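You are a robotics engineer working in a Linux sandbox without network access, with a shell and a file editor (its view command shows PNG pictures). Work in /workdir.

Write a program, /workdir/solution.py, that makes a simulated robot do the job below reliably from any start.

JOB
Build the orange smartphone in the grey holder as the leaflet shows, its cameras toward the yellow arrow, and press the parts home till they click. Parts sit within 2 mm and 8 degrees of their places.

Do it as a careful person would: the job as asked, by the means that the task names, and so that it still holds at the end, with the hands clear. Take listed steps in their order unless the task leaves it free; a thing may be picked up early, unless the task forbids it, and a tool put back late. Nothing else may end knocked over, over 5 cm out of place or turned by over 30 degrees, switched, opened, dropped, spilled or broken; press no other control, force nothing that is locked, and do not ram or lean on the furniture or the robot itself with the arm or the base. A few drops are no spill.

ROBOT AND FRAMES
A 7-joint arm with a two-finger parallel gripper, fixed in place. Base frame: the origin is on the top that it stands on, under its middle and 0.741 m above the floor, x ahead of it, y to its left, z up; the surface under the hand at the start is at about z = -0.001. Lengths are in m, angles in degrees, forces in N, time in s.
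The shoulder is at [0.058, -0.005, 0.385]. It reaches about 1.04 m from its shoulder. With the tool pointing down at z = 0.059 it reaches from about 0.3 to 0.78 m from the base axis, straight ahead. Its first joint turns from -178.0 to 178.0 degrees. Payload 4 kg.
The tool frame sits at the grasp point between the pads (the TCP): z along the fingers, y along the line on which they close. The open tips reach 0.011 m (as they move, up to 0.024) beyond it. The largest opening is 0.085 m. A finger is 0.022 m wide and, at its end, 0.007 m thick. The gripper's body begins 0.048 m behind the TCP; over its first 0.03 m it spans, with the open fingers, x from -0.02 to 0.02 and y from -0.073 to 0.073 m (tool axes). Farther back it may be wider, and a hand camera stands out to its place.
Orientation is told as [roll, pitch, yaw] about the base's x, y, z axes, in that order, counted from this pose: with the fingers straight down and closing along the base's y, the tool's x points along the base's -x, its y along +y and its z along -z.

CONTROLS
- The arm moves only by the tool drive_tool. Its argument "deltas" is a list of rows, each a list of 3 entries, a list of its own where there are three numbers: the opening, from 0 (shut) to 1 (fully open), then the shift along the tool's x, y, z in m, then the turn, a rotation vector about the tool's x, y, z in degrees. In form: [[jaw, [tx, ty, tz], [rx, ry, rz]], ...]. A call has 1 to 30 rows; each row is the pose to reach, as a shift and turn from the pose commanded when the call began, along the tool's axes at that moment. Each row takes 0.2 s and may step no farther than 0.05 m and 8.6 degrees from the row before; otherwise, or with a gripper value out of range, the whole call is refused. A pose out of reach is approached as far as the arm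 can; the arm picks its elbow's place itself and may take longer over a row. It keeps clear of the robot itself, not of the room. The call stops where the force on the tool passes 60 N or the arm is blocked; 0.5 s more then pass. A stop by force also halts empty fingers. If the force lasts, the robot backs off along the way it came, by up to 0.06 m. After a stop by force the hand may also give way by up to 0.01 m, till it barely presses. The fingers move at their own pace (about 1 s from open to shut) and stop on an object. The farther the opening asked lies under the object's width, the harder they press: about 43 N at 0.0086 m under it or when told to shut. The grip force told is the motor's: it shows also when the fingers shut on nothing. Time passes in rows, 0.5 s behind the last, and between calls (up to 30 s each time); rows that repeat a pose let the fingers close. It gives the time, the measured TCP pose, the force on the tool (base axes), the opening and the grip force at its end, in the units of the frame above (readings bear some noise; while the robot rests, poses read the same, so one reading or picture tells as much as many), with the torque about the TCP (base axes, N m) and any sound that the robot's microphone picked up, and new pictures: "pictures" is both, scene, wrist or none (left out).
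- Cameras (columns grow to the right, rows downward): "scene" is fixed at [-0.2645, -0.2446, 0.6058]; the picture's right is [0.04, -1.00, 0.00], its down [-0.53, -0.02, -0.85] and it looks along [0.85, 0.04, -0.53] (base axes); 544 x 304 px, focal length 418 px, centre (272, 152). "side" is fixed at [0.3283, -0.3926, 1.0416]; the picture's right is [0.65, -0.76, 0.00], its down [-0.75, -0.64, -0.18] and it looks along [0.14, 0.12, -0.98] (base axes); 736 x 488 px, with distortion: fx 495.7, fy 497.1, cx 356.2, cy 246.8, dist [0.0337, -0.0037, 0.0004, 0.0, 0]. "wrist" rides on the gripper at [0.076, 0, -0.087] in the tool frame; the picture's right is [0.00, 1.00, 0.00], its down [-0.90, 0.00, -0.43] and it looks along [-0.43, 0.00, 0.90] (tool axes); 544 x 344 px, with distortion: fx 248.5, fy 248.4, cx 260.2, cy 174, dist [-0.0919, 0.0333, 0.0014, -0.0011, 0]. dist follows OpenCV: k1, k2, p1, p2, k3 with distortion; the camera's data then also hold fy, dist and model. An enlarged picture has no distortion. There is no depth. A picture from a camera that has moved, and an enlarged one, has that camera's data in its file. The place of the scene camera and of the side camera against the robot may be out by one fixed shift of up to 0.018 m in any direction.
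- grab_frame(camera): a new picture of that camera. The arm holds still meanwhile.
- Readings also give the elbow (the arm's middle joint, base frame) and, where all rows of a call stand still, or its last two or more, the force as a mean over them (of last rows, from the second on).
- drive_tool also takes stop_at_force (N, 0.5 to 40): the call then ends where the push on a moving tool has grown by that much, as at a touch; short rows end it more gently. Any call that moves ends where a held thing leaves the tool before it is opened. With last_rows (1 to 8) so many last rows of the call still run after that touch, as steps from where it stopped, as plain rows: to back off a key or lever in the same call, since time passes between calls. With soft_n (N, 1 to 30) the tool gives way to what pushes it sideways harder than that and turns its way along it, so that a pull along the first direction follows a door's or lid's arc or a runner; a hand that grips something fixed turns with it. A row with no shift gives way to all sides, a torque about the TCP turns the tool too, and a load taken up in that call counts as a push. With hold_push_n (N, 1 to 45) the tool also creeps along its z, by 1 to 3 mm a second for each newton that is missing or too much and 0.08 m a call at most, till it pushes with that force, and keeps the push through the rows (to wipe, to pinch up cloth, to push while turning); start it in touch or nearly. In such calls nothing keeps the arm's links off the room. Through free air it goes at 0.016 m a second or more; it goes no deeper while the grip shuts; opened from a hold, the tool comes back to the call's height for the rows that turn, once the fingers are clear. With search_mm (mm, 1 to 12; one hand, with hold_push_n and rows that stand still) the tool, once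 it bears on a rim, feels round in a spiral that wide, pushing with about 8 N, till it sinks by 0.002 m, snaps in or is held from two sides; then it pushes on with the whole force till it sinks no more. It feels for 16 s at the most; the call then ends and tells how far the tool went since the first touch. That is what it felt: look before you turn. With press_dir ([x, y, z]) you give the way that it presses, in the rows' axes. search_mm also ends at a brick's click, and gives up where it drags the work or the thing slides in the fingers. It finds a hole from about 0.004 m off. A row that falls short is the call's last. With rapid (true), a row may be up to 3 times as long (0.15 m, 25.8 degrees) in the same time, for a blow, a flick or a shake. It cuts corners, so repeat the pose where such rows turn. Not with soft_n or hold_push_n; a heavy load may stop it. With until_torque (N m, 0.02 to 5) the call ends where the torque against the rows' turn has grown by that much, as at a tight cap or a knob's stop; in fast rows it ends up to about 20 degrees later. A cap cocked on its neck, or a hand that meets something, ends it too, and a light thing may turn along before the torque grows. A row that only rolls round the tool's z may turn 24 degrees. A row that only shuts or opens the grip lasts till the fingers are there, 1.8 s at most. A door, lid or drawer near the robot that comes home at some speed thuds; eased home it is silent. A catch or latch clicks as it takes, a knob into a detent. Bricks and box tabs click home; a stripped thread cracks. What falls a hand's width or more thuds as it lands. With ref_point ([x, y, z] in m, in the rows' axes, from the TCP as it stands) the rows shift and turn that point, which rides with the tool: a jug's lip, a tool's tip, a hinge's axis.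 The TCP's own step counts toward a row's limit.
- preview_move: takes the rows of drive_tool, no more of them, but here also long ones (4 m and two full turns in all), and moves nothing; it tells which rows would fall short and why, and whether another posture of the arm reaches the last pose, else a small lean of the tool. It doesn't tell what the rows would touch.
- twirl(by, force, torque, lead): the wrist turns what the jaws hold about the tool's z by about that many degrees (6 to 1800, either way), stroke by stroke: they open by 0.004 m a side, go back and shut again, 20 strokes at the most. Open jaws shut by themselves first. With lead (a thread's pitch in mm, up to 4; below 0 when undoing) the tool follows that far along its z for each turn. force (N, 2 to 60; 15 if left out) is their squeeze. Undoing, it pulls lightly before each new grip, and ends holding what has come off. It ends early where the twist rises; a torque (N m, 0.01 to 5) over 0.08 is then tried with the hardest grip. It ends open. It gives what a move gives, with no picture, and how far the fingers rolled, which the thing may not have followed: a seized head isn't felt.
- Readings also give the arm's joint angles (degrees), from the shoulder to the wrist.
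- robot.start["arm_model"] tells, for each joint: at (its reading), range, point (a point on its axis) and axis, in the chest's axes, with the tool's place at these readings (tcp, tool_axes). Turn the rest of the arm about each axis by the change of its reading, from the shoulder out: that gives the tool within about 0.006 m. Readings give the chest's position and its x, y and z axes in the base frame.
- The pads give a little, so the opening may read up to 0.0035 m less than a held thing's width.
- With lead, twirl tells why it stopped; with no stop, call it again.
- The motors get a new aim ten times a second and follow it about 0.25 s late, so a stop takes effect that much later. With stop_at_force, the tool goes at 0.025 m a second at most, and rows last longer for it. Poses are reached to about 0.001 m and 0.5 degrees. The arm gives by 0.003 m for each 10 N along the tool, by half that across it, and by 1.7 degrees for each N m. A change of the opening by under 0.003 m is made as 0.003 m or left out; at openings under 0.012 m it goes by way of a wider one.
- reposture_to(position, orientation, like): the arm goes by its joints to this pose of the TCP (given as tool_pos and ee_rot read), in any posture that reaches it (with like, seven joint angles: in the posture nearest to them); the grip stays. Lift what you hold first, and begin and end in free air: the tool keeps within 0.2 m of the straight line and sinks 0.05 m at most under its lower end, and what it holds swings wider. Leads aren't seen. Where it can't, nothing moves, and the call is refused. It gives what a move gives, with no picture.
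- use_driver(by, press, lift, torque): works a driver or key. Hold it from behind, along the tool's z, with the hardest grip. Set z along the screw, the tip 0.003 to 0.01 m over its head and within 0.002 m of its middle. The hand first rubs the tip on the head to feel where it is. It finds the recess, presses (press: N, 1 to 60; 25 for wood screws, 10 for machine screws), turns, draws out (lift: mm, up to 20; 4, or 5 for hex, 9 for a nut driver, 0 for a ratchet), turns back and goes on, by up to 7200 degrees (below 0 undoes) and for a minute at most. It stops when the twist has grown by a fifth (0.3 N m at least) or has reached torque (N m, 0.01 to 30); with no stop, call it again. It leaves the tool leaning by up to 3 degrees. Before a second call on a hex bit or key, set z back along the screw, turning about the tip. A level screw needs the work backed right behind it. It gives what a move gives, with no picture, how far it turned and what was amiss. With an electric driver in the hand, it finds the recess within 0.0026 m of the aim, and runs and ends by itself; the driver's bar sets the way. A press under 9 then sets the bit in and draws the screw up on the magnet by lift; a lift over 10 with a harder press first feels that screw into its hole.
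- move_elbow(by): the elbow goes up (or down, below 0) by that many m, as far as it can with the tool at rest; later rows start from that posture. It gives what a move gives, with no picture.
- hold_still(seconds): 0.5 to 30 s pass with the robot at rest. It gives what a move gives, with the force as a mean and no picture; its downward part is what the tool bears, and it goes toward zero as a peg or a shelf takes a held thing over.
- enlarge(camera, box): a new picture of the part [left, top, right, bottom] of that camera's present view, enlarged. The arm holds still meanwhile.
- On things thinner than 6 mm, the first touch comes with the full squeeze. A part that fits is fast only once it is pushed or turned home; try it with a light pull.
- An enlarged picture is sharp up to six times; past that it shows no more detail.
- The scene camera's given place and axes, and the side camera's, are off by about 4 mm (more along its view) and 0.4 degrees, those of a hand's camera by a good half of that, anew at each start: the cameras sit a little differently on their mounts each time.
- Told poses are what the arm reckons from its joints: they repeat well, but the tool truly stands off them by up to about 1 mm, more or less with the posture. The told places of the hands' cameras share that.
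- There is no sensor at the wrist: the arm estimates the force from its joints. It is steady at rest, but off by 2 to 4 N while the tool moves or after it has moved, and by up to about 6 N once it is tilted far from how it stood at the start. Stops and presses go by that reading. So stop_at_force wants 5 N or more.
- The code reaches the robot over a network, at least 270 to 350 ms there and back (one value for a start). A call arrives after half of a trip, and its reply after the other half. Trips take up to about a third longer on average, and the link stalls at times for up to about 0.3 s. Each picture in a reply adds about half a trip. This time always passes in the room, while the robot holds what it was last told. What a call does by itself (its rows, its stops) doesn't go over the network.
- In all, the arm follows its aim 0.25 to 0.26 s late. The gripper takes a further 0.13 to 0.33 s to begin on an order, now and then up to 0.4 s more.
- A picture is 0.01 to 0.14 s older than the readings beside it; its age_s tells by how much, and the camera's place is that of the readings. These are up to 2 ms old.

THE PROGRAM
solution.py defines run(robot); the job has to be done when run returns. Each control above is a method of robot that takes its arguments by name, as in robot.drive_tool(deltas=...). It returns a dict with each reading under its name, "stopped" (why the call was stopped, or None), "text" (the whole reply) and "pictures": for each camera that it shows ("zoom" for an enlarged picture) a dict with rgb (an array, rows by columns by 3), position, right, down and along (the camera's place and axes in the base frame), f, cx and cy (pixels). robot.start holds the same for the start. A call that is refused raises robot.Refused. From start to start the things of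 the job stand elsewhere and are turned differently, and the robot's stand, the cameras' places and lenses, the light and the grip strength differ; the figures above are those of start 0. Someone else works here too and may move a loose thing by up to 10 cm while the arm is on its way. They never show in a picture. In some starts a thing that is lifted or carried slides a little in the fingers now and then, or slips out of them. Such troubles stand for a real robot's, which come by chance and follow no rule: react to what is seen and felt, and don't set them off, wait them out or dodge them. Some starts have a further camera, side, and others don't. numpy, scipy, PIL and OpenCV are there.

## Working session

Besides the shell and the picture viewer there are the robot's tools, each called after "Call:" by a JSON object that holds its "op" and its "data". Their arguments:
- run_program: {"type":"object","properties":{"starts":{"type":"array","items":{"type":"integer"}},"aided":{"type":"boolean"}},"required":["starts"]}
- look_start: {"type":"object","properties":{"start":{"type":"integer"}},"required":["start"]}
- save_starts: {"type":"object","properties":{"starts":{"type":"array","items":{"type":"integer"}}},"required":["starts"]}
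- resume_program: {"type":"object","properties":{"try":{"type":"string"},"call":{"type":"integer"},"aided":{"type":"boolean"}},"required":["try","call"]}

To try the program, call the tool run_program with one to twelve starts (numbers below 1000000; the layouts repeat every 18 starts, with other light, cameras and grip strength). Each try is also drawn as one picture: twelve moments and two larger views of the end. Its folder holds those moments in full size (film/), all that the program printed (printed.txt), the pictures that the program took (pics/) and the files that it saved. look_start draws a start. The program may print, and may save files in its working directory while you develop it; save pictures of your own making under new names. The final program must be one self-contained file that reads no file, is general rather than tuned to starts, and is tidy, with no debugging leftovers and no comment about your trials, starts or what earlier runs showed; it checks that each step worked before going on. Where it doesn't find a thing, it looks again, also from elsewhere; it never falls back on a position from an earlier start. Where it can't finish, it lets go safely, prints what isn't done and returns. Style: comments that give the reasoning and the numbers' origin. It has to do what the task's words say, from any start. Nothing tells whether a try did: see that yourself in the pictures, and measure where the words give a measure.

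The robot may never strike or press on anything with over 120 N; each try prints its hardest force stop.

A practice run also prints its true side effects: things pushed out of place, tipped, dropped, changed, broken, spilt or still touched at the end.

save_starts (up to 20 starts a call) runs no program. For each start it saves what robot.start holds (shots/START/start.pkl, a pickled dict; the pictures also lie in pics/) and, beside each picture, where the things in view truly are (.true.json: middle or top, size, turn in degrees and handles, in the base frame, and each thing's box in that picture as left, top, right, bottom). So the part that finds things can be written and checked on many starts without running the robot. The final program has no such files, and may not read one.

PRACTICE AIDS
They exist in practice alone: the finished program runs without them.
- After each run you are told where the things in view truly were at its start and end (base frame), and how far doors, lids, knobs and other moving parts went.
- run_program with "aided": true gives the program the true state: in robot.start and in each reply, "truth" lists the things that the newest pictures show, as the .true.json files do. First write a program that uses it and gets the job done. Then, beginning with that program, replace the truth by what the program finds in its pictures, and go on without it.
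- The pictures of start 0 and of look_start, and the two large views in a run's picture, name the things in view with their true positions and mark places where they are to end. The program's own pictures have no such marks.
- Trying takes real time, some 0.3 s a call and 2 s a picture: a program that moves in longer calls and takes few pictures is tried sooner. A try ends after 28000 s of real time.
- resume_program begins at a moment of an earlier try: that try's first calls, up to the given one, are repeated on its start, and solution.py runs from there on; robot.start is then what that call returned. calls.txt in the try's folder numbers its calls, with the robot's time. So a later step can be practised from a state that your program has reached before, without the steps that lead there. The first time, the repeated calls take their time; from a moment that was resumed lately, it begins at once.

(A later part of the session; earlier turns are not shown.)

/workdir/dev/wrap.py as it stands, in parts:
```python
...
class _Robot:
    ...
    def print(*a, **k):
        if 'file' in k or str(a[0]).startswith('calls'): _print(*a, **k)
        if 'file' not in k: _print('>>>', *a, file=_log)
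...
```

```bash
cd /workdir; python3 dev/s.py 092 -q | grep -E '!|NUDGE|pop|start' | sed 's/ SURVEY.*//; s/.*The phone is built. !/BUILT /' | cut -c1-400; grep -h VERDICT runs/092*/log.txt
```

```text
092_start1009
201 front cam: (y180) !fingers missed front camera
214 front cam: (y-90) !front camera is not where it was
275 front cam: (y180) !front camera is not where it was
594 charging : (y-90 s3 L-4) [-.0 -4.3 2] z0.0 NUDGE [.1 -.2 1] z-0.2 snap@26
BUILT calls 1061 real 1985 cpu 286
092_start149
621 narrow br: (y90 d2) !arm stopped in row 4: held thing left tool; comman
642 narrow br: S@646 [.1 .1 -2] z-0.2 NUDGE [.1 .1 -0] z-0.2 snap@30 [.4 -.3 0] z-1.7 [.5 -1.0 0] z-0.7 NUDGE [.3 -.1 -0] z-1.7 [.2 -.5 0] z-1.5 ~1.1 [-.3 .1 -1] z-1.5 [.3 .1 -0] z-1.6
714 orange co: (y-90) [-.2 .5 -1] z-0.1 NUDGE [.3 .5 0] z-0.1 snap@29
BUILT calls 817 real 1377 cpu 119
092_start153
370 charging : (y-90 d2) [-.1 .1 6] z-0.1 NUDGE [-.1 .0 6] z-0.1 NUDGE [.3 .0 3] z0.0 snap@46
676 narrow br: (y-90 d2) [-.3 -.1 -5] z-0.2 NUDGE [.4 .1 -0] z-0.2 snap@13 [.1 .3 0] z-1.6 [.4 .4 -0] z-1.7 [.2 -.2 0] z-1.5 ~0.7 [-.1 .3 0] z-1.8 [.5 .6 -0] z-0.7 NUDGE [.5 .4 -0] z-1.7 ~0.7
BUILT calls 874 real 1452 cpu 106
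092_start155
462 small shi: (y90 s-3) !T 487 sim reade BAD (0.0, 0.6, 0, 5) !T 488 sim reade ok (1.0, 0.6, 0, 1) [.1 -.2 -0] z0.1 snap@6
533 battery: (y90) [-.2 .1 -0] z-0.1 snap@8 pop@-4 z-0.2 NUDGE [-.0 -.3 -1] z-0.2 snap@9 pop@-2 z-0.1 NUDGE [-.3 -.1 0] z-0.1 snap@8
BUILT calls 858 real 1488 cpu 110
092_start156
708 orange co: (y-90) [.5 .8 0] z-0.1 NUDGE [-.2 .1 0] z-0.3 snap@20
BUILT calls 818 real 1363 cpu 129
092_start157
BUILT calls 765 real 1258 cpu 102
092_start158
279 memory ca: (y-90) !arm stopped in row 7: held thing left tool; comman
355 charging : (y-90) [-.2 -.1 10] z0.1 NUDGE [-.3 -.1 10] z0.0 NUDGE [-.3 -.2 9] z0.0 NUDGE [-.2 -.0 8] z0.1 NUDGE [-.2 -.0 8] !charging port board does not go home as it lies
763 orange co: (y-90) ~0.7 [.5 .6 -0] z0.0 NUDGE [.4 .8 0] z0.2 NUDGE [.1 .3 0] z0.1 snap@19
BUILT calls 901 real 1565 cpu 108
092_start159
418 loudspeak: (y0 L-12) [.7 -.3 2] z-0.5 NUDGE ~0.8 [-.0 -.2 0] z-1.7
BUILT calls 844 real 1430 cpu 131
092_start160
461 large shi: (y90) [.1 -.3 6] z-0.2 NUDGE [-.1 .2 0] z0.0 snap@11
504 battery: (y180) [-.1 -.2 0] z-0.3 snap@13 pop@-3 z-0.4 NUDGE [.6 .1 -0] z-0.4 snap@12
BUILT calls 839 real 1420 cpu 113
092_start161
180 front cam: (y90 s-3) [-.2 -2.9 1] z0.2 !T 206 headphone BAD (17.4, -16.4, -17, 90) !T 206 earpiece BAD (9.0, 1.6, -22, 180) NUDGE [-.1 .2 -11] z0.1 NUDGE [-.0 .1 -2] z-0.2 snap@24 !earpiece is not where it was
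238 earpiece: S@245 (y180) back@247 (y180 s3 L65 aside'tip-57') back@252 z1.9 DRAG S@287 (y0 d1) tilt90@291 (y-90 s-6 aside'tip55' d4) tilt87@300 !headphone jack is not where it was
398 headphone: (y0 s8) [-.3 -.1 -0] z-1.7 !T 441 headphone ok (0.7, -0.4, 0, 0)
442 earpiece: (y0 d1) [-.3 -.3 -0] z-1.6 !T 488 earpiece ok (0.5, -0.4, 0, 0)
656 loudspeak: (y0) [-.8 -.3 6] z0.8 NUDGE [.2 .2 -1] z-1.5
886 narrow br: (y90) [.1 .6 -0] z-0.1 snap@27 [.1 -.3 0] z-1.5 [.1 -1.1 -0] z-0.8 NUDGE [.1 .1 -0] z-1.5 [.1 -.5 0] z-1.7 [-.3 -.0 -0] z-1.5 ~0.8 [.1 .3 0] z-1.4
BUILT calls 1092 real 2202 cpu 398
092_start162
532 battery: (y0 s25) !battery is not where it was
630 narrow br: (y-90 s-6 L8) ~0.8 [.3 .6 0] z-0.2 snap@26 [.0 .0 -0] z-1.6 [.1 -.0 1] z-1.6 ~1.0 [-.1 .3 0] z-1.6 ~1.1 [-.5 .1 0] z-1.9 [.5 .7 0] z-0.9 NUDGE [.1 .2 0] z-1.6
BUILT calls 853 real 1448 cpu 110
092_start76
550 battery: (y90) [.1 .2 -0] z-0.1 snap@11 pop@0 z-0.2 NUDGE [.6 -.3 0] z-0.3 snap@10
BUILT calls 871 real 1449 cpu 116
   # RES true end VERDICT [('orange cover', None), ('fingerprint sensor', None), ('camera glass', None)]
   # RES true end VERDICT [('orange cover', None), ('fingerprint sensor', None), ('camera glass', None)]
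   # RES true end VERDICT [('orange cover', None), ('fingerprint sensor', None), ('camera glass', None)]
   # RES true end VERDICT [('orange cover', None), ('fingerprint sensor', None), ('camera glass', None)]
   # RES true end VERDICT [('orange cover', None), ('fingerprint sensor', None), ('camera glass', None)]
   # RES true end VERDICT [('fingerprint sensor', None), ('camera glass', None)]
   # RES true end VERDICT [('orange cover', None), ('fingerprint sensor', None), ('camera glass', None)]
   # RES true end VERDICT [('orange cover', None), ('fingerprint sensor', None), ('camera glass', None)]
   # RES true end VERDICT [('orange cover', None), ('fingerprint sensor', None), ('camera glass', None)]
   # RES true end VERDICT [('orange cover', None), ('fingerprint sensor', None), ('camera glass', None)]
   # RES true end VERDICT [('fingerprint sensor', None), ('camera glass', None)]
   # RES true end VERDICT [('orange cover', None), ('fingerprint sensor', None), ('camera glass', None)]
```

```bash
cd /workdir && cat dev/w.sh; ls runs/092_start76 runs/092_start76/film; ls runs/092_start76/v | sort -n | tail -5; python3 dev/s.py 092 | grep -E 'start|finger|camera gl|orange' | cut -c1-200 | grep -v SURVEY
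```

```text
#!/bin/bash
# w.sh run cols scale start:n ...   (n = call; the last picture at or before it; suffix r = raw)
rm -f /tmp/m.png
python3 - "$@" <<'P'
import sys,os,pickle,cv2,numpy as np
sys.path.insert(0,'/workdir/dev'); from mont import mont
ims=[]
for a in sys.argv[4:]:
    *R,s,n=a.split(":"); r=f"/workdir/runs/{(R or sys.argv[1:])[0]}_start{s}"; k=int(n.strip('r'))
    while not os.path.exists(f'{r}/v/{k}.pkl'): k-=1
    f=f'{r}/v/{k}.jpg'
    im=cv2.imread(f) if os.path.exists(f) and 'r' not in n else np.ascontiguousarray(pickle.load(open(f'{r}/v/{k}.pkl','rb'))['rgb'][...,::-1])
    im[:24,:130]=0; cv2.putText(im,f'{s}:{k}',(4,20),0,.8,(255,255,255),2); ims.append(im)
mont(ims,int(sys.argv[2]),'/tmp/m.png',float(sys.argv[3]))
P
runs/092_start76:
calls.txt
film
film.png
log.txt
pics
printed.txt
solution.py
state
v

runs/092_start76/film:
00_0s.png
01_40s.png
02_85s.png
03_165s.png
04_271s.png
05_419s.png
06_612s.png
07_755s.png
08_930s.png
09_1210s.png
10_1496s.png
11_1751s.png
858.pkl
867.pkl
868.pkl
869.pkl
870.pkl
201 front cam: (y180) !fingers missed front camera
937 orange co: SWING S@948 (y-90 L35 aside'tip35')
964 orange co: (y-90) ~1.5 [-.1 -.7 -0] z-0.1 snap@25
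994 fingerpri: (y-90) slide1.0 [.2 -.2 0] z-0.2 snap@11
1026 camera gl: (y-90) ~1.3 [.2 .1 -0] z0.2 snap@17 !T end VERDICT [('orange cover', None), ('fingerprint sensor', None), ('camera glass', None)] !The phone is built. !calls 1061 real 1985 cpu 286
714 orange co: (y-90) [-.2 .5 -1] z-0.1 NUDGE [.3 .5 0] z-0.1 snap@29
759 fingerpri: (y-90) [-.6 -.4 0] z-0.4 snap@14
785 camera gl: (y-90) [.2 .0 -0] z0.1 snap@14 !T end VERDICT [('orange cover', None), ('fingerprint sensor', None), ('camera glass', None)] !The phone is built. !calls 817 real 1377 cpu 119
762 orange co: (y90 d2) slide1.4 [-.4 .3 -0] z-0.2 snap@25
801 fingerpri: (y0) ~0.8 [-.7 .2 -0] z-0.2 snap@11
840 camera gl: (y0) [-.0 .2 0] z-0.1 snap@10 !T end VERDICT [('orange cover', None), ('fingerprint sensor', None), ('camera glass', None)] !The phone is built. !calls 874 real 1452 cpu 106
732 orange co: (y90 s22 L45 aside'tip45' d1)
749 orange co: (y-90 d1) [.2 .1 1] z0.4 snap@22
785 fingerpri: (y-90) slide2.2 ~1.1 [.1 -.1 -0] snap@-0/touch z-1.0
821 camera gl: (y-90 s3) ~0.8 [-.4 -.1 0] z0.4 snap@8 !T end VERDICT [('orange cover', None), ('fingerprint sensor', None), ('camera glass', None)] !The phone is built. !calls 858 real 1488 cpu 110
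708 orange co: (y-90) [.5 .8 0] z-0.1 NUDGE [-.2 .1 0] z-0.3 snap@20
749 fingerpri: (y-90) [.6 -.0 -0] snap@0/touch z-1.6
783 camera gl: (y-90) ~0.8 [-.2 -.3 -0] snap@1/touch z-0.4 !T end VERDICT [('orange cover', None), ('fingerprint sensor', None), ('camera glass', None)] !The phone is built. !calls 818 real 1363 cpu 1
663 orange co: (y90 d2) [-.2 -.1 0] z-0.3 snap@22
697 fingerpri: (y0) [-.1 -.1 0] z-0.1 snap@14
729 camera gl: (y0) [-.2 .1 -0] z0.2 snap@14 !T end VERDICT [('fingerprint sensor', None), ('camera glass', None)] !The phone is built. !calls 765 real 1258 cpu 102
763 orange co: (y-90) ~0.7 [.5 .6 -0] z0.0 NUDGE [.4 .8 0] z0.2 NUDGE [.1 .3 0] z0.1 snap@19
828 fingerpri: (y-90) ~0.7 [-.0 .2 -0] z0.0 snap@13
862 camera gl: (y-90) [-.4 -.1 0] snap@-1/touch z-0.7 !T end VERDICT [('orange cover', None), ('fingerprint sensor', None), ('camera glass', None)] !The phone is built. !calls 901 real 1565 cpu 108
742 orange co: (y-90) [.7 .2 0] z-0.3 snap@24
773 fingerpri: (y-90 s6 L-4) ~1.0 [-.4 -.4 -0] z-0.2 snap@12
805 camera gl: (y-90) [-.2 -.2 0] z0.2 snap@6 !T end VERDICT [('orange cover', None), ('fingerprint sensor', None), ('camera glass', None)] !The phone is built. !calls 844 real 1430 cpu 131
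689 orange co: SWING S@701 SWING S@712 SWING S@722 (y90 s44 L12) [.2 -.1 1] z-0.3 snap@12
752 fingerpri: (y90 s6 L-4) tilt7@754 (y180) [.2 .2 -0] snap@0/touch z-1.3
794 camera gl: (y180) ~1.1 [.0 -.1 -0] z-0.1 snap@9 !T end VERDICT [('orange cover', None), ('fingerprint sensor', None), ('camera glass', None)] !The phone is built. !calls 839 real 1420 cpu 113
970 orange co: SWING S@981 (y-90 s44 L12) slide3.2 [.8 -.2 -0] z-0.2 snap@22
1025 fingerpri: (y-90) ~0.9 [.3 -.4 0] z-0.3 snap@17
1055 camera gl: (y-90) ~0.7 [-.3 -.1 -0] z0.2 snap@11 !T end VERDICT [('orange cover', None), ('fingerprint sensor', None), ('camera glass', None)] !The phone is built. !calls 1092 real 2202 cpu 398
715 orange co: SWING S@726 (y90 L40 aside'tip40')
743 orange co: (y90) ~1.0 slide2.0 [.3 -.1 0] z0.0 snap@23
778 fingerpri: (y90) [-.1 -.2 0] z-0.2 snap@12
808 camera gl: (y90) ~1.0 ~1.0 ~0.8 [.3 .3 -1] z0.0 snap@8 !T end VERDICT [('fingerprint sensor', None), ('camera glass', None)] !The phone is built. !calls 853 real 1448 cpu 110
736 orange co: SWING S@747 (y90 L35 aside'tip35')
762 orange co: (y90) [-.0 -.5 0] z-0.3 snap@17
793 fingerpri: (y90) ~0.9 [-.4 -.4 -0] snap@2/touch z-1.4
820 camera gl: (y90) [-.2 .5 1] z0.1 snap@10 !T end VERDICT [('orange cover', None), ('fingerprint sensor', None), ('camera glass', None)] !The phone is built. !calls 871 real 1449 cpu 116
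```

```bash
cd /workdir && A=""; for d in runs/092_*; do s=${d#*start}; n=$(ls $d/v | grep pkl | sort -n | tail -4 | head -1); A="$A $s:${n%.pkl}r"; done; dev/w.sh 092 4 0.55 $A; python3 -c "
import cv2; print(cv2.imread('/tmp/m.png').shape)"
```

```text
(571, 1197, 3)
```

View /tmp/m.png

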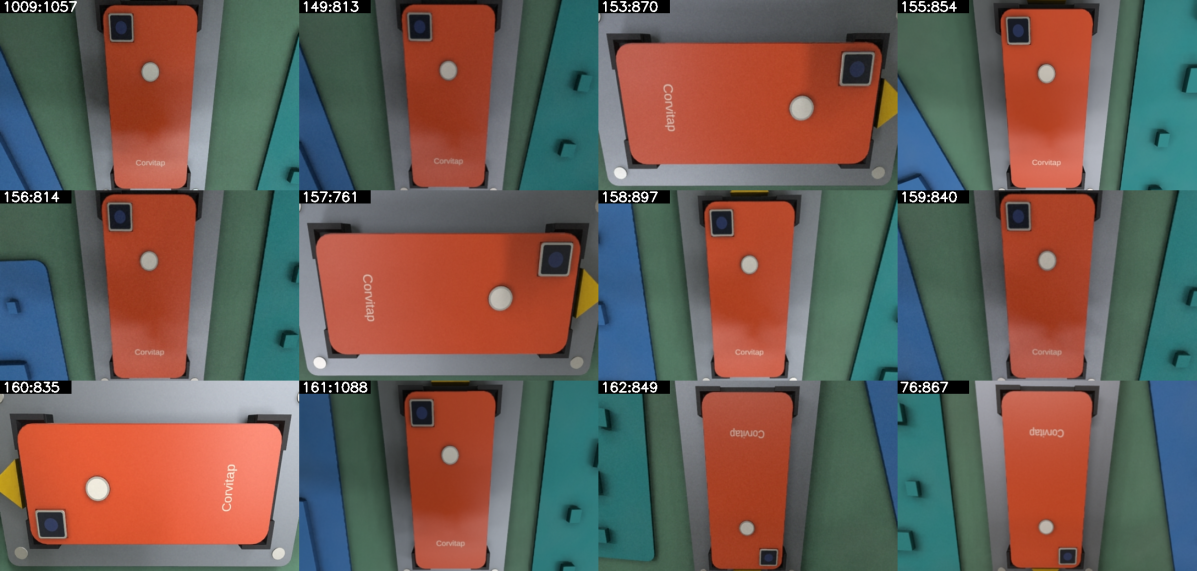

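```bash
cd /workdir; rm -rf runs/092*/state runs/092*/pics; cp -r src /workdir/dev/src_092; ls /tmp/mj dev/pair* 2>/dev/null; cat dev/pair8.txt; cat dev/x17.py | head -70; for r in 089_start10 090_start10 091_start10; do echo $r; grep TEST runs/$r/log.txt | cut -c1-170 | head -24; done
```

```text
dev/pair1.txt
dev/pair2.txt
dev/pair3.txt
dev/pair4.txt
dev/pair5.txt
dev/pair6.txt
dev/pair7.txt
dev/pair8.txt

/tmp/mj:
m.py
wide, narrow = WIDE_BRACKET, NARROW_BRACKET; angle, turn, gx, lean, down = CFG['v'][os.getcwd().split('start')[-1]]
def rel(tag):
    arm.look(carry(tpose(narrow)[0], narrow.corners(35)))
    dbg('TEST', _N[0], tag, 'o %.1f %.0fN' % (arm.opening, arm.squeeze), 'rel', show(inv(tpose(wide)[0]) @ tpose(narrow)[0]), 'inhand', show(inv(flattened(arm.T)) @ tpose(wide)[0]), tpose(wide)[1], tpose(narrow)[1], 'N', carry(inv(job.at[HOLDER]), tpose(narrow)[0][:3, 3]).round(1))
dbg('TEST', wide in job.at, narrow in job.at)
job.look_down_on(wide, job.at[wide])
view = bench.examine(wide); W = job.at[wide]
ss = spot(view.behind([wide.box(W, 0.3)]), narrow, raised(flattened(W), -0.3), 20, 25, FLAT)
dbg('TEST wide', show(W), [(round(s.score, 2), show(inv(flattened(W)) @ s.T)) for s in ss[:4]])
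R = inv(tpose(wide)[0]) @ tpose(narrow)[0]
if abs(wrap(yaw_of(W) - yaw_of(tpose(wide)[0]))) > 90: R = level(yaw=180) @ R @ level(yaw=180)
end = np.sign(R[0, 3]); side = np.sign(carry(R, (end * 26, 0, 0))[1]); dbg('TEST true', show(R), end, side)
grips = [level(-end * gx, 0, fingertip(21) - 1.5, yaw) @ DOWN for yaw in (0, 180)]
# the narrow bracket's end 3 mm inside the side wall
hooks = [job.at[HOLDER] @ level(yaw=yaw) @ level(end * 22.5, -side * (51 - 9), BED) @ pose(turn=(0, end * lean, 0)) @ level(-end * 21.3, 0, -3) @ inv(level(*R[:2, 3], 0, yaw_of(R))) for yaw in (0, 180)]
grip, hook = min(itertools.product(grips, hooks), key=lambda w: max(abs(arm.twist(T @ w[0])) for T in (W, w[1])) + 30 * bench.doubts(w[1] @ level(-end * 40, -side * 30) @ w[0]) + 999 * (arm.leeway(w[1] @ level(-end * 45, -side * 45) @ w[0]) < 5))
arm.jaw = 45
job.travel(job.above(flattened(W) @ grip)); v = bench.examine(wide); T = flattened(job.at[wide])
T = flattened(fit(wide, [v], v.slide(T, bench.table + MAT + STAND - 2.6), FLAT)[0])
arm.jaw = 28; arm.move(raised(T @ grip, 4)); arm.touch(12); arm.rise(3.5); arm.grip(23); arm.grip(0); rel('gripped')
arm.rise(30); rel('lifted')
job.travel(raised(hook @ grip, 8)); Nn = hook @ level(*R[:2, 3], 0, yaw_of(R))
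rel('wait')
v = arm.look(carry(tpose(narrow)[0], narrow.corners(15))); Wh = arm.T @ inv(grip)
ss = spot(v.behind([wide.box(Wh, 0.3)]), narrow, raised(flattened(Wh), -0.3), 20, 25, FLAT); dbg('TEST seen', [(round(s.score, 2), show(s.T)) for s in ss[:3]], show(tpose(narrow)[0]))
goal = level(*(Nn - tpose(narrow)[0])[:2, 3]) @ arm.T
arm.move(goal); arm.settle(goal, HULL[:2] * 0.1, (.4, .4, .8)); rel('over')
arm.touch(14); rel('down %.1f' % (arm.T - hook @ grip)[2, 3])
start = arm.T; Nn = flattened(Nn); way = Nn[:3, :2] @ (-end * np.cos(np.radians(angle)), -side * np.sin(np.radians(angle)))
joint = hook @ level(end * 26, side * 6); stalls = 0; last = -9
for k in range(70):
    gone = (arm.T - start)[:3, 3] @ way
    move = way * (3 if norm(arm.force) < 42 else 1.5) + (0, 0, np.clip(start[2, 3] - arm.T[2, 3] + (arm.force[2] - down) / 3, -1.5, 1.5))
    arm.drive([swung(pose(move) @ arm.T, carry(arm.T @ inv(grip), (end * 26, side * 6, 0)), (0, 0, end * side * turn * (norm(arm.force) < 42 and gone > 5)))], rest=3)
    if gone > last + 5 or k % 5 == 4 or k < 8: rel('gone %.1f z %.1f F %s' % (gone, (arm.T - start)[2, 3], np.round(arm.force @ Nn[:3, :3]))); last = gone
    while norm(arm.force) > 52 and stalls < 6: arm.drive([arm.T] * 27); stalls += 1; rel('waited %s' % np.round(arm.force @ Nn[:3, :3]))
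    if norm(arm.force) > 52 or not arm.holds() or gone > 55: break
rel('end'); arm.drive(line(arm.T, pose(arm.force * 0.15) @ arm.T)); arm.rise(15); rel('up'); arm.grip(30)

_whole = run
def run(robot):
    import os
    n = os.getcwd().split('start')[-1]
    if n not in CFG.get('groups', {}): return _whole(robot)
    name, *args = CFG['groups'][n]
    if name in ('release',): STEPS[:] = [x for x in STEPS if any(k in x.part.name for k in args[0] + (args[1] if name == 'drag' else [args[1]]))]
    job = Job(robot); job.prepare()
    name, *args = CFG['groups'][n]
    globals()['x_' + name](job, *args)
    job.withdraw()

def step_of(name): return next(x for x in STEPS if name in x.part.name)

def x_swing(job):
    step = step_of('cover')
    dbg('RES ======', 'cover', 'call', _N[0])
    for k in range(3):
        if job.attempt(job.pick, step): break
    job.lay_aside()

def x_grip(job, name, variants, rounds):
    """variants: (squeeze, bear, lean)"""
    arm, bench, step = job.arm, job.bench, step_of(name); part = step.part
    job.pick(step); job.lay_aside(); grip0 = arm.grip; res = {}
    for sq, bear in variants * rounds:
        if os.path.exists('/workdir/STOP'): break
        def grip(o):
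            if job.hold and o < job.hold.grip.width - 5:
                if bear: arm.rise(-bear)
                o = job.hold.grip.width - sq
            grip0(o)
        arm.grip = grip; job.tried.clear()
        try:
            job.pick(step); o = arm.opening; f = arm.squeeze
            T = arm.T; arm.move(arm.within_reach(T @ level(60))); arm.move(T); arm.drive([arm.T] * 20)
            if job.hold.direct: job.check_hold(arm.look(carry(arm.T @ job.hold.T, part.corners(24))))
            r = 'ok%.0fN%.1f' % (f, (job.hold.T - job.hold.taken)[2, 3]) if arm.holds() else 'lost'
            arm.move(raised(T, -35)); arm.touch(25); job.let_go()
        except Trouble as t:
            r = f'{_N[0]}!' + ('miss' if 'missed' in str(t) else 'left' if 'left the' in str(t) else str(t)[20:75] if 'limit' in str(t) else str(t)[-20:]); print(t)
            with contextlib.suppress(Trouble): job.recover()
        res.setdefault((sq, bear), []).append(r); dbg('SEQ', sq, bear, r)
    for k, v in res.items(): dbg('TEST', name, k, *v)

def x_plate(job, names, xs):
    arm, bench = job.arm, job.bench
    while not job.built: job.attempt(job.fit_part, STEPS[0])
    rng = np.random.default_rng(int(os.getcwd().split('start')[-1]))
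    for name, x in zip(names, itertools.cycle(xs)):
        step = step_of(name); dbg('RES ======', 'DROP ' + name, 'call', _N[0])
        if not job.attempt(job.pick, step): continue
        there = level(*carry(job.at[HOLDER], (x, rng.uniform(-35, 35), 0))[:2], arm.T[2, 3], yaw_of(arm.T) + rng.uniform(-25, 25)) @ DOWN
        job.travel(there); w = job.hold.grip.width
        bench.lose(step.part, arm.T @ job.hold.T); job.hold = None; arm.grip(w + 6)
        for k in range(7):
            job.attempt(job.fit_part, step)
            if step in job.built: break

def x_guide(job, names):
    arm, bench = job.arm, job.bench
    while not job.built: job.attempt(job.fit_part, STEPS[0])
    let = job.let_go
    for name, heights in names:
        step = step_of(name)
        def let_go():
            T0 = arm.T; seat = job.seat(step); h0 = (T0 @ job.hold.T)[2, 3] - seat[2, 3]; out = []
            for h in heights if apart(T0, seat) < 40 else ():
                base = raised(T0, h - h0); P = []
089_start10
   # TEST True False
   # TEST wide [333.12, -276.19, 8.18, -128.43, 2.73] []
   # TEST true [-8.44, 0.89, 0.0, -9.0, 0.0] -1.0 1.0
   # TEST 59 gripped o 20.7 50N rel [-8.44, 0.89, -1.0, -9.0, 0.0] inhand [12.24, 0.05, -22.6, 179.6, 0.0] 3 2
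   # TEST 61 lifted o 20.7 50N rel [-9.85, 1.03, -1.0, -9.0, 0.0] inhand [12.09, -0.08, -23.0, 179.6, 0.0] 3 1
   # TEST 68 over o 20.7 50N rel [-14.0, 1.97, 0.0, -10.0, 0.0] inhand [11.6, -0.19, -22.5, -179.6, 0.0] 3 1
   # TEST 70 down 2.4 o 20.7 49N rel [-14.0, 1.97, -1.0, -10.0, 0.0] inhand [11.74, -0.21, -23.0, -179.6, 0.0] 3 2
   # TEST 72 gone 0.0 z -1.0 F [ 0.  3. -2.] o 20.7 49N rel [-14.0, 1.97, 0.0, -10.0, 0.0] inhand [12.0, 0.11, -23.0, -179.6, 0.0] 3 2
   # TEST 75 gone 6.2 z -0.7 F [-1.  1. -0.] o 20.7 50N rel [-13.4, 1.17, -2.0, -10.0, 0.0] inhand [12.52, -0.24, -22.3, -179.6, 0.0] 2 3
   # TEST 78 gone 11.3 z -0.9 F [-1.  2. -0.] o 20.7 50N rel [-14.0, 1.97, -2.0, -10.0, 0.0] inhand [11.96, -0.17, -22.1, -179.6, 0.0] 2 3
   # TEST 80 end o 20.7 50N rel [-14.0, 1.97, -2.0, -10.0, 0.0] inhand [11.7, 0.01, -21.9, -179.6, 0.0] 2 3
   # TEST 83 up o 20.7 50N rel [-14.0, 1.97, -1.0, -10.0, 0.0] inhand [12.02, -0.25, -22.8, -179.6, 0.0] 2 3
090_start10
   # TEST True False
   # TEST wide [333.81, -275.65, 8.38, -128.44, 1.69] []
   # TEST true [-8.44, 0.89, 0.0, -9.0, 0.0] -1.0 1.0
   # TEST 51 gripped o 20.7 50N rel [-8.44, 0.89, 0.0, -9.0, 0.0] inhand [12.12, -0.46, -23.1, 179.5, 0.0] 2 1 N [155.5 107.4   7.6]
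   # TEST 53 lifted o 20.7 50N rel [-8.44, 0.89, -1.0, -9.0, 0.0] inhand [12.56, -0.36, -23.2, 179.5, 0.0] 2 2 N [155.5 107.4  36.6]
   # TEST 57 wait o 20.7 50N rel [-11.2, 1.57, -2.0, -9.0, 0.0] inhand [11.94, 0.17, -22.1, -179.7, 0.0] 2 3 N [-50.7  55.6  31.6]
   # TEST 59 wait o 20.7 50N rel [-11.2, 1.57, -1.0, -9.0, 0.0] inhand [11.86, 0.11, -22.1, -179.7, 0.0] 2 2 N [-50.7  55.6  32.6]
   # TEST 61 wait o 20.7 50N rel [-11.2, 1.57, -1.0, -9.0, 0.0] inhand [11.94, 0.17, -22.1, -179.7, 0.0] 2 2 N [-50.7  55.6  32.6]
   # TEST 63 wait o 20.7 50N rel [-11.2, 1.57, -1.0, -9.0, 0.0] inhand [11.94, 0.17, -22.1, -179.7, 0.0] 2 2 N [-50.7  55.6  32.6]
   # TEST seen [] [453.0, -90.0, 31.0, 44.0, 0.0]
   # TEST 66 over o 20.7 50N rel [-11.2, 1.57, -1.0, -9.0, 0.0] inhand [11.72, -0.37, -22.1, -179.7, 0.0] 2 2 N [-54.2  54.8  32.6]
   # TEST 68 down -0.4 o 20.7 50N rel [-11.2, 1.57, -1.0, -9.0, 0.0] inhand [11.42, -0.47, -22.3, -179.7, 0.0] 2 3 N [-54.2  54.8  23.6]
   # TEST 70 gone 0.0 z -0.4 F [-3.  3.  2.] o 20.7 50N rel [-11.2, 1.57, -2.0, -9.0, 0.0] inhand [12.05, -0.59, -21.9, -179.5, 0.0] 2 3 N [-54.9  55.5  22.6]
   # TEST 74 gone 8.6 z -0.2 F [-1.  2. -2.] o 20.7 50N rel [-11.2, 1.57, -2.0, -9.0, 0.0] inhand [11.78, 0.05, -21.1, -179.7, 0.0] 1 4 N [-64.2  61.6  23.6]
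   # TEST 76 gone 12.1 z -0.3 F [ 0.  3. -1.] o 20.7 50N rel [-11.2, 1.57, -2.0, -9.0, 0.0] inhand [12.06, 0.01, -21.0, -179.7, 0.0] 1 4 N [-66.4  63.7  23.6]
   # TEST 79 gone 18.6 z -0.2 F [-1.  3. -2.] o 20.7 50N rel [-11.2, 1.57, -2.0, -9.0, 0.0] inhand [12.34, -0.03, -21.1, -179.7, 0.0] 1 4 N [-71.4  67.1  23.6]
   # TEST 82 gone 24.5 z -1.4 F [-1.  2. -0.] o 20.7 50N rel [-11.2, 1.57, -2.0, -9.0, 0.0] inhand [11.76, -0.09, -20.9, -179.7, 0.0] 1 4 N [-76.4  70.6  22.6]
   # TEST 84 gone 27.3 z -0.1 F [-0.  3. -0.] o 20.7 50N rel [-11.2, 1.57, -2.0, -9.0, 0.0] inhand [12.34, -0.03, -21.2, -179.7, 0.0] 1 4 N [-78.6  72.6  23.6]
   # TEST 87 gone 33.2 z 0.0 F [-0.  2.  0.] o 20.7 50N rel [-11.2, 1.57, -2.0, -9.0, 0.0] inhand [11.58, -0.35, -21.3, -179.7, 0.0] 1 4 N [-84.3  75.3  23.6]
   # TEST 90 gone 39.7 z 0.0 F [-0.  2. -1.] o 20.7 50N rel [-11.2, 1.57, -2.0, -9.0, 0.0] inhand [11.7, -0.51, -21.3, -179.7, 0.0] 1 4 N [-89.3  78.8  23.6]
   # TEST 92 gone 42.8 z -1.1 F [-1.  2. -1.] o 20.7 50N rel [-11.2, 1.57, -2.0, -9.0, 0.0] inhand [12.04, -0.13, -21.2, -179.7, 0.0] 1 4 N [-91.5  80.8  22.6]
   # TEST 95 gone 48.2 z -0.2 F [-1.  3. -2.] o 20.7 50N rel [-11.2, 1.57, -2.0, -9.0, 0.0] inhand [12.1, 0.29, -21.1, -179.7, 0.0] 1 4 N [-95.8  85.   23.6]
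   # TEST 98 gone 54.7 z -0.1 F [-2.  2. -1.] o 20.7 50N rel [-11.2, 1.57, -2.0, -9.0, 0.0] inhand [11.46, -0.19, -21.2, -179.7, 0.0] 1 4 N [-101.6   87.7   23.6]
   # TEST 100 gone 57.5 z -0.8 F [-1.  1. -1.] o 20.7 49N rel [-10.6, 0.78, -2.0, -9.0, 0.0] inhand [12.56, -0.49, -21.5, -179.7, 0.0] 1 4 N [-103.7   89.8   22.6]
091_start10
   # TEST True False
   # TEST wide [333.56, -277.07, 8.42, -128.36, 2.97] []
   # TEST true [-8.44, 0.89, 0.0, -9.0, 0.0] -1.0 1.0
   # TEST 55 gripped o 20.7 49N rel [-7.63, 1.65, -1.0, -10.0, 0.0] inhand [-13.12, -0.21, -22.6, 0.5, 0.0] 3 2 N [155.1 107.4   7.5]
   # TEST 57 lifted o 20.7 50N rel [-9.04, 1.82, -1.0, -10.0, 0.0] inhand [-12.48, -0.22, -23.0, 0.5, 0.0] 3 1 N [153.7 107.4  36.5]
   # TEST 60 wait o 20.7 49N rel [-9.19, 0.74, -3.0, -10.0, 0.0] inhand [-4.94, -1.3, -35.7, 1.78, 0.0] 22 18 N [ -3.8 -42.3  25.5]
   # TEST seen [(np.float64(0.0), '[345.13, -36.27, 37.32, -139.62, 0.0]'), (np.float64(0.0), '[338.39, -41.88, 37.32, -137.06, 0.0]'), (np.float64(0.0), '[341.81, -40.45
   # TEST 63 over o 20.7 50N rel [-9.78, 1.55, -3.0, -10.0, 0.0] inhand [-4.46, -1.43, -35.7, 1.78, 0.0] 22 19 N [ -1.7 -41.6  25.5]
   # TEST 65 down 2.5 o 20.7 50N rel [-11.17, 1.77, -3.0, -10.0, 0.0] inhand [-4.61, -1.56, -35.4, 1.84, 0.0] 22 19 N [ -3.1 -41.6  20.5]
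   # TEST 67 gone 0.0 z -0.2 F [-1. -1.  4.] o 20.7 50N rel [-11.17, 1.77, -3.0, -10.0, 0.0] inhand [-5.15, -1.83, -35.2, 1.69, 0.0] 22 18 N [ -2.4 -42.3  20.5]
   # TEST 69 gone 1.2 z -0.3 F [-3.  0.  5.] o 20.7 50N rel [-11.76, 2.58, -4.0, -10.0, 0.0] inhand [-5.18, -1.96, -35.1, 1.53, 0.0] 22 18 N [ -1.  -42.3  19.5]
   # TEST 71 gone 3.4 z -1.2 F [-3.  1.  5.] o 20.7 49N rel [-12.57, 1.99, -3.0, -10.0, 0.0] inhand [-4.58, -1.77, -34.2, 1.69, 0.0] 20 16 N [  0.5 -43.6  20.5]
   # TEST 73 gone 5.2 z -3.1 F [ 1. -1. -2.] o 20.7 49N rel [-14.0, 1.97, -3.0, -9.0, 0.0] inhand [-6.02, -1.36, -29.3, 0.65, 0.0] 13 11 N [  4.1 -45.7  23.5]
   # TEST 75 gone 12.1 z -3.2 F [ 2. -0.  3.] o 20.7 50N rel [-14.0, 1.97, -3.0, -9.0, 0.0] inhand [-5.58, -1.28, -29.2, 0.65, 0.0] 13 11 N [  6.2 -46.4  23.5]
   # TEST 77 gone 14.0 z -2.1 F [-1. -1. -2.] o 20.7 50N rel [-14.0, 1.97, -2.0, -9.0, 0.0] inhand [-6.46, -1.46, -30.3, 0.75, 0.0] 13 11 N [  9.1 -47.7  24.5]
   # TEST 79 gone 17.8 z -3.3 F [-2. -1. -2.] o 20.7 50N rel [-14.0, 1.97, -3.0, -9.0, 0.0] inhand [-6.1, -1.42, -29.1, 0.65, 0.0] 13 9 N [ 11.9 -49.1  23.5]
   # TEST 81 gone 20.7 z -3.1 F [-1. -2. -1.] o 20.7 50N rel [-14.8, 1.37, -3.0, -9.0, 0.0] inhand [-6.19, -0.98, -29.3, 0.61, 0.0] 13 12 N [ 14.1 -49.7  23.5]
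   # TEST 84 gone 26.3 z -3.4 F [-0. -0. -1.] o 20.7 50N rel [-14.0, 1.97, -2.0, -9.0, 0.0] inhand [-6.55, -1.01, -29.0, 0.65, 0.0] 13 9 N [ 20.5 -51.7  24.5]
   # TEST 87 gone 32.6 z -3.7 F [-2. -0. -2.] o 20.7 50N rel [-14.0, 1.97, -3.0, -9.0, 0.0] inhand [-6.66, -1.35, -28.7, 0.65, 0.0] 13 9 N [ 25.5 -53.7  23.5]
   # TEST 90 gone 38.8 z -3.2 F [-3.  2.  2.] o 20.7 50N rel [-15.4, 2.17, -2.0, -9.0, 0.0] inhand [-5.82, -1.48, -29.2, 0.81, 0.0] 13 9 N [ 30.4 -55.7  24.5]
   # TEST 92 gone 41.4 z -2.7 F [-2. -1.  0.] o 20.7 50N rel [-14.0, 1.97, -2.0, -9.0, 0.0] inhand [-6.14, -1.7, -28.7, 0.65, 0.0] 13 9 N [ 34.7 -57.1  25.5]
   # TEST 95 gone 47.3 z -2.4 F [-2. -2. -1.] o 20.7 50N rel [-14.8, 1.37, -2.0, -9.0, 0.0] inhand [-6.15, -0.7, -29.0, 0.65, 0.0] 13 9 N [ 39.7 -59.1  25.5]
   # TEST 98 gone 53.4 z -3.0 F [-4. -2.  2.] o 20.7 50N rel [-14.8, 1.37, -2.0, -9.0, 0.0] inhand [-6.63, -1.07, -28.4, 0.66, 0.0] 12 8 N [ 42.6 -60.4  25.5]
   # TEST 100 gone 54.4 z -2.2 F [-1. -2. -1.] o 20.7 50N rel [-14.8, 1.37, -2.0, -9.0, 0.0] inhand [-6.49, -1.09, -28.2, 0.65, 0.0] 11 7 N [ 47.6 -62.5  26.5]
```

```bash
cd /workdir && python3 - <<'E'
import json,glob
for s in (10,28,46,1000,1018,1036,1054):
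    seen={}
    for f in glob.glob(f'shots/{s}/**/*.true.json',recursive=True):
        d=json.load(open(f)); d=d if isinstance(d,list) else d.get('things',d)
        for t in d:
            if 'bracket' in t['name']: seen[t['name']]={k:v for k,v in t.items() if k not in('name','box','handles')}
    for k,v in seen.items(): print(s,k,v)
E
```

```text
10 wide board bracket {'centre': [0.334, -0.276, 0.009], 'size': [0.053, 0.021, 0.005], 'yaw': -129.0, 'tilt': 2, 'foot_top_z': [0.006, 0.013]}
10 narrow antenna bracket {'centre': [0.34, -0.27, 0.008], 'size': [0.053, 0.014, 0.004], 'yaw': -138.0, 'tilt': 0, 'foot_top_z': [0.006, 0.01]}
28 wide board bracket {'centre': [0.334, -0.276, 0.007], 'size': [0.053, 0.021, 0.005], 'yaw': -129.0, 'tilt': 2, 'foot_top_z': [0.004, 0.011]}
28 narrow antenna bracket {'centre': [0.34, -0.27, 0.006], 'size': [0.053, 0.014, 0.004], 'yaw': -138.0, 'tilt': 0, 'foot_top_z': [0.004, 0.008]}
46 wide board bracket {'centre': [0.334, -0.276, 0.004], 'size': [0.053, 0.021, 0.005], 'yaw': -129.0, 'tilt': 2, 'foot_top_z': [0.001, 0.007]}
46 narrow antenna bracket {'centre': [0.34, -0.27, 0.003], 'size': [0.053, 0.014, 0.004], 'yaw': -138.0, 'tilt': 0, 'foot_top_z': [0.001, 0.005]}
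1000 wide board bracket {'centre': [0.334, -0.276, 0.009], 'size': [0.053, 0.021, 0.005], 'yaw': -129.0, 'tilt': 2, 'foot_top_z': [0.005, 0.012]}
1000 narrow antenna bracket {'centre': [0.34, -0.27, 0.007], 'size': [0.053, 0.014, 0.004], 'yaw': -138.0, 'tilt': 0, 'foot_top_z': [0.005, 0.009]}
1018 wide board bracket {'centre': [0.334, -0.276, 0.003], 'size': [0.053, 0.021, 0.005], 'yaw': -129.0, 'tilt': 2, 'foot_top_z': [-0.001, 0.006]}
1018 narrow antenna bracket {'centre': [0.34, -0.27, 0.002], 'size': [0.053, 0.014, 0.004], 'yaw': -138.0, 'tilt': 0, 'foot_top_z': [-0.001, 0.004]}
1036 wide board bracket {'centre': [0.334, -0.276, 0.007], 'size': [0.053, 0.021, 0.005], 'yaw': -129.0, 'tilt': 2, 'foot_top_z': [0.004, 0.011]}
1036 narrow antenna bracket {'centre': [0.34, -0.27, 0.006], 'size': [0.053, 0.014, 0.004], 'yaw': -138.0, 'tilt': 0, 'foot_top_z': [0.004, 0.008]}
1054 wide board bracket {'centre': [0.334, -0.276, 0.01], 'size': [0.053, 0.021, 0.005], 'yaw': -129.0, 'tilt': 2, 'foot_top_z': [0.007, 0.014]}
1054 narrow antenna bracket {'centre': [0.34, -0.27, 0.009], 'size': [0.053, 0.014, 0.004], 'yaw': -138.0, 'tilt': 0, 'foot_top_z': [0.007, 0.011]}
```

```bash
cd /workdir && ls runs/091_start10/v | sort -n | tr '\n' ' '; cat /tmp/mj/m.py | head -60; dev/w.sh 091 2 1.0 10:46r 10:55r 10:57r 10:63r
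```

```text
6.pkl 7.pkl 8.pkl 9.pkl 11.pkl 12.pkl 13.pkl 15.jpg 15.pkl 16.jpg 16.pkl 21.jpg 21.pkl 26.jpg 26.pkl 28.pkl 29.pkl 30.pkl 31.pkl 32.pkl 34.pkl 35.pkl 36.pkl 37.pkl 38.pkl 39.pkl 40.pkl 42.pkl 43.pkl 44.pkl 46.pkl 47.jpg 47.pkl 49.jpg 49.pkl 55.pkl 57.pkl 60.pkl 61.pkl 63.pkl 65.pkl 67.pkl 69.pkl 71.pkl 73.pkl 75.pkl 77.pkl 79.pkl 81.pkl 84.pkl 87.pkl 90.pkl 92.pkl 95.pkl 98.pkl 100.pkl 102.pkl 103.pkl 106.pkl import mujoco, numpy as np
from scipy.spatial.transform import Rotation as R
def model(solref, solimp, full=True, dt=0.002, extra='', mesh=False):
    def br(L,Wd,leg):
        h = leg+1.2 if full else leg
        g=f'<geom type="box" size="{L/2e3} {Wd/2e3} .0006" pos="0 0 {(leg+.6)/1e3}"/>'
        for s in (1,-1): g+=f'<geom type="box" size=".0006 {Wd/2e3} {h/2e3}" pos="{s*(L/2-.6)/1e3} 0 {h/2e3}"/>'
        return g
    x=f'''<mujoco><option timestep="{dt}" cone="elliptic" impratio="10" {extra} integrator="implicitfast"/><default><geom solref="{solref}" solimp="{solimp}" density="4000" friction=".6" condim="4"/></default>
<worldbody><body name="w" pos="0 0 .1">{br(53.2,21,3.6)}</body>
<body name="n" pos="-.0084 .0009 .0992" euler="0 0 -9"><freejoint/>{br(52.6,14,3.0)}</body></worldbody></mujoco>'''
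    m=mujoco.MjModel.from_xml_string(x); return m, mujoco.MjData(m)
def st(m,d):
    f=np.zeros(6); N=0
    for i in range(d.ncon): mujoco.mj_contactForce(m,d,i,f); N+=f[0]
    return '%s %s n%d N%.0f'%(np.round((d.qpos[:3]-[0,0,.1])*1e3,1), np.round(R.from_quat(np.roll(d.qpos[3:7],-1)).as_euler('xyz',degrees=True)), d.ncon, N)
def push(m,d,p,F,t):
    for _ in range(int(t/m.opt.timestep)):
        d.qfrc_applied[:]=0
        P=d.xpos[2]+d.xmat[2].reshape(3,3)@np.array(p)/1e3
        mujoco.mj_applyFT(m,d,np.array(F,float),np.zeros(3),P,2,d.qfrc_applied); mujoco.mj_step(m,d)
        if abs(d.qpos[:3]-[0,0,.1]).max()>.08: return 'FREE at %.2f'%(_*m.opt.timestep)
    return st(m,d)
if __name__=='__main__':
  for full in (False,True):
    for solimp in ('.95 .99 .001','.99 .999 .001'):
      for extra in ('','noslip_iterations="3"'):
        m,d=model('.004 1',solimp,full,extra=extra); print(full,solimp,extra,'|',push(m,d,(0,0,0),(0,0,0),1),'|',push(m,d,(0,0,0),(0,0,0),10))
        q=d.qpos.copy()
        for name,p,F in (('x',(-26,0,3),(1,0,0)),('endup',(-26,0,0),(0,0,1)),('enddown',(-26,0,4),(0,0,-1)),('swing',(26,0,2),(0,1,0))):
            out=[]
            for f in (2,6,20):
                mujoco.mj_resetData(m,d); d.qpos[:]=q; mujoco.mj_forward(m,d); out.append(push(m,d,p,np.array(F)*f,2))
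            print('    ',name,*out,sep=' | ')
```

View /tmp/m.png

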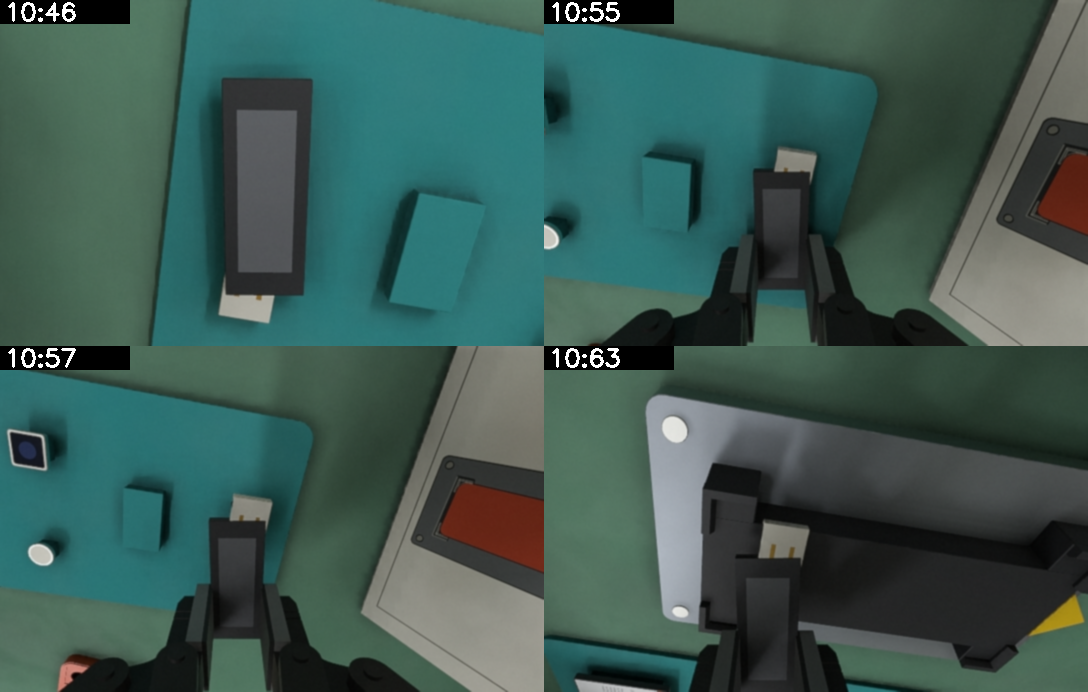

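```bash
cd /workdir && cat dev/pair7.txt | cut -c1-260; for r in runs/07[5-9]_* runs/080_*; do echo $r; grep TEST $r/log.txt | cut -c11-150 | tail -7; done 2>/dev/null | head -110
```

```text
wide = WIDE_BRACKET; gap, clear, up = CFG['v'][os.getcwd().split('start')[-1]]
job.look_down_on(wide, job.at[wide])
view, (long, broad) = bench.examine(wide), wide.size / 2
steel, end, side = max((likeness(view, BRACKET_PATCH, job.at[wide] @ level(end * (long + 4), side * 7)), end, side) for end in (1, -1) for side in (1, -1))
corner = level(end * long, side * broad)
hands = [job.at[HOLDER] @ level(yaw=yaw) @ level(end * (67 + clear), -side * 33.5, BED) @ level(end * PAD, -side * 10, 0, 90 - 90 * end) @ DOWN for yaw in (90, -90)]
hand = min(hands, key=lambda H: abs(arm.twist(H)))
way = -np.sign(carry(inv(job.at[HOLDER]), hand[:3, 3])[0]) * job.at[HOLDER][:3, 0]; rim = level(*hand[:3, 3], np.degrees(np.arctan2(-way[0], way[1])))
def grab(z, gap):
    grip = corner @ level(yaw=end * side * 10) @ level(end * (PAD + gap), -side * 6.5, fingertip(14), 90 - 90 * end) @ DOWN
    arm.jaw = 26
    job.travel(raised(flattened(job.at[wide]) @ grip, 40)); v = bench.examine(wide)
    T = flattened(job.at[wide]); T = flattened(fit(wide, [v], v.slide(T, z + 0.6), FLAT)[0]); T[2, 3] = z + 0.2
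    arm.jaw = 19; arm.move(raised(T @ grip, 2)); arm.touch(10); T[2, 3] = arm.T[2, 3] - fingertip(19) + 3.2; dbg('TEST ground', T[2, 3] - z - 0.2); arm.rise(3); arm.settle(T @ grip, HULL[:2] * 0.1, (.3, .3, .3)); arm.grip(16); arm.grip(0); _rel(arm, 'grip %.1f
    return inv(arm.T) @ raised(T, 0.4)
held = grab(bench.table + MAT + 3, gap)
arm.rise(20)
hand[2, 3] = bench.table + BED - 0.8 + fingertip(14) + up
job.travel(raised(hand, 10)); arm.drive([arm.T] * 25)
job.travel(hand); arm.settle(hand, HULL[:2] * 0.1, (.25, .25, .25))
v = arm.look(carry(arm.T @ held, wide.corners(20))); s = spot(v, wide, arm.T @ held, 8, 10, HELD)[0]; dbg('TEST', 'seen %.2f' % s.score, 'corner in hand', show(DOWN @ inv(arm.T) @ flattened(s.T) @ corner))
_rel(arm, 'ready F %s' % arm.force)
start = arm.T
for k in range(1, 22):
    arm.drive([pose(way * 3) @ arm.T], rest=8)
    _rel(arm, 'at %s F %s o %.1f' % (np.round(carry(inv(rim), arm.T[:3, 3]) - carry(inv(rim), start[:3, 3]), 1), np.round(arm.force @ rim[:3, :3]), arm.opening))
    if norm(arm.force) > 47: arm.drive([arm.T] * 27); _rel(arm, 'waited %s' % np.round(arm.force @ rim[:3, :3]))
    if norm(arm.force) > 47 or not arm.holds() or apart(arm.T, start) > 20: break
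arm.rise(15); _rel(arm, 'up'); arm.grip(30)
runs/07[5-9]_*
runs/080_*
```

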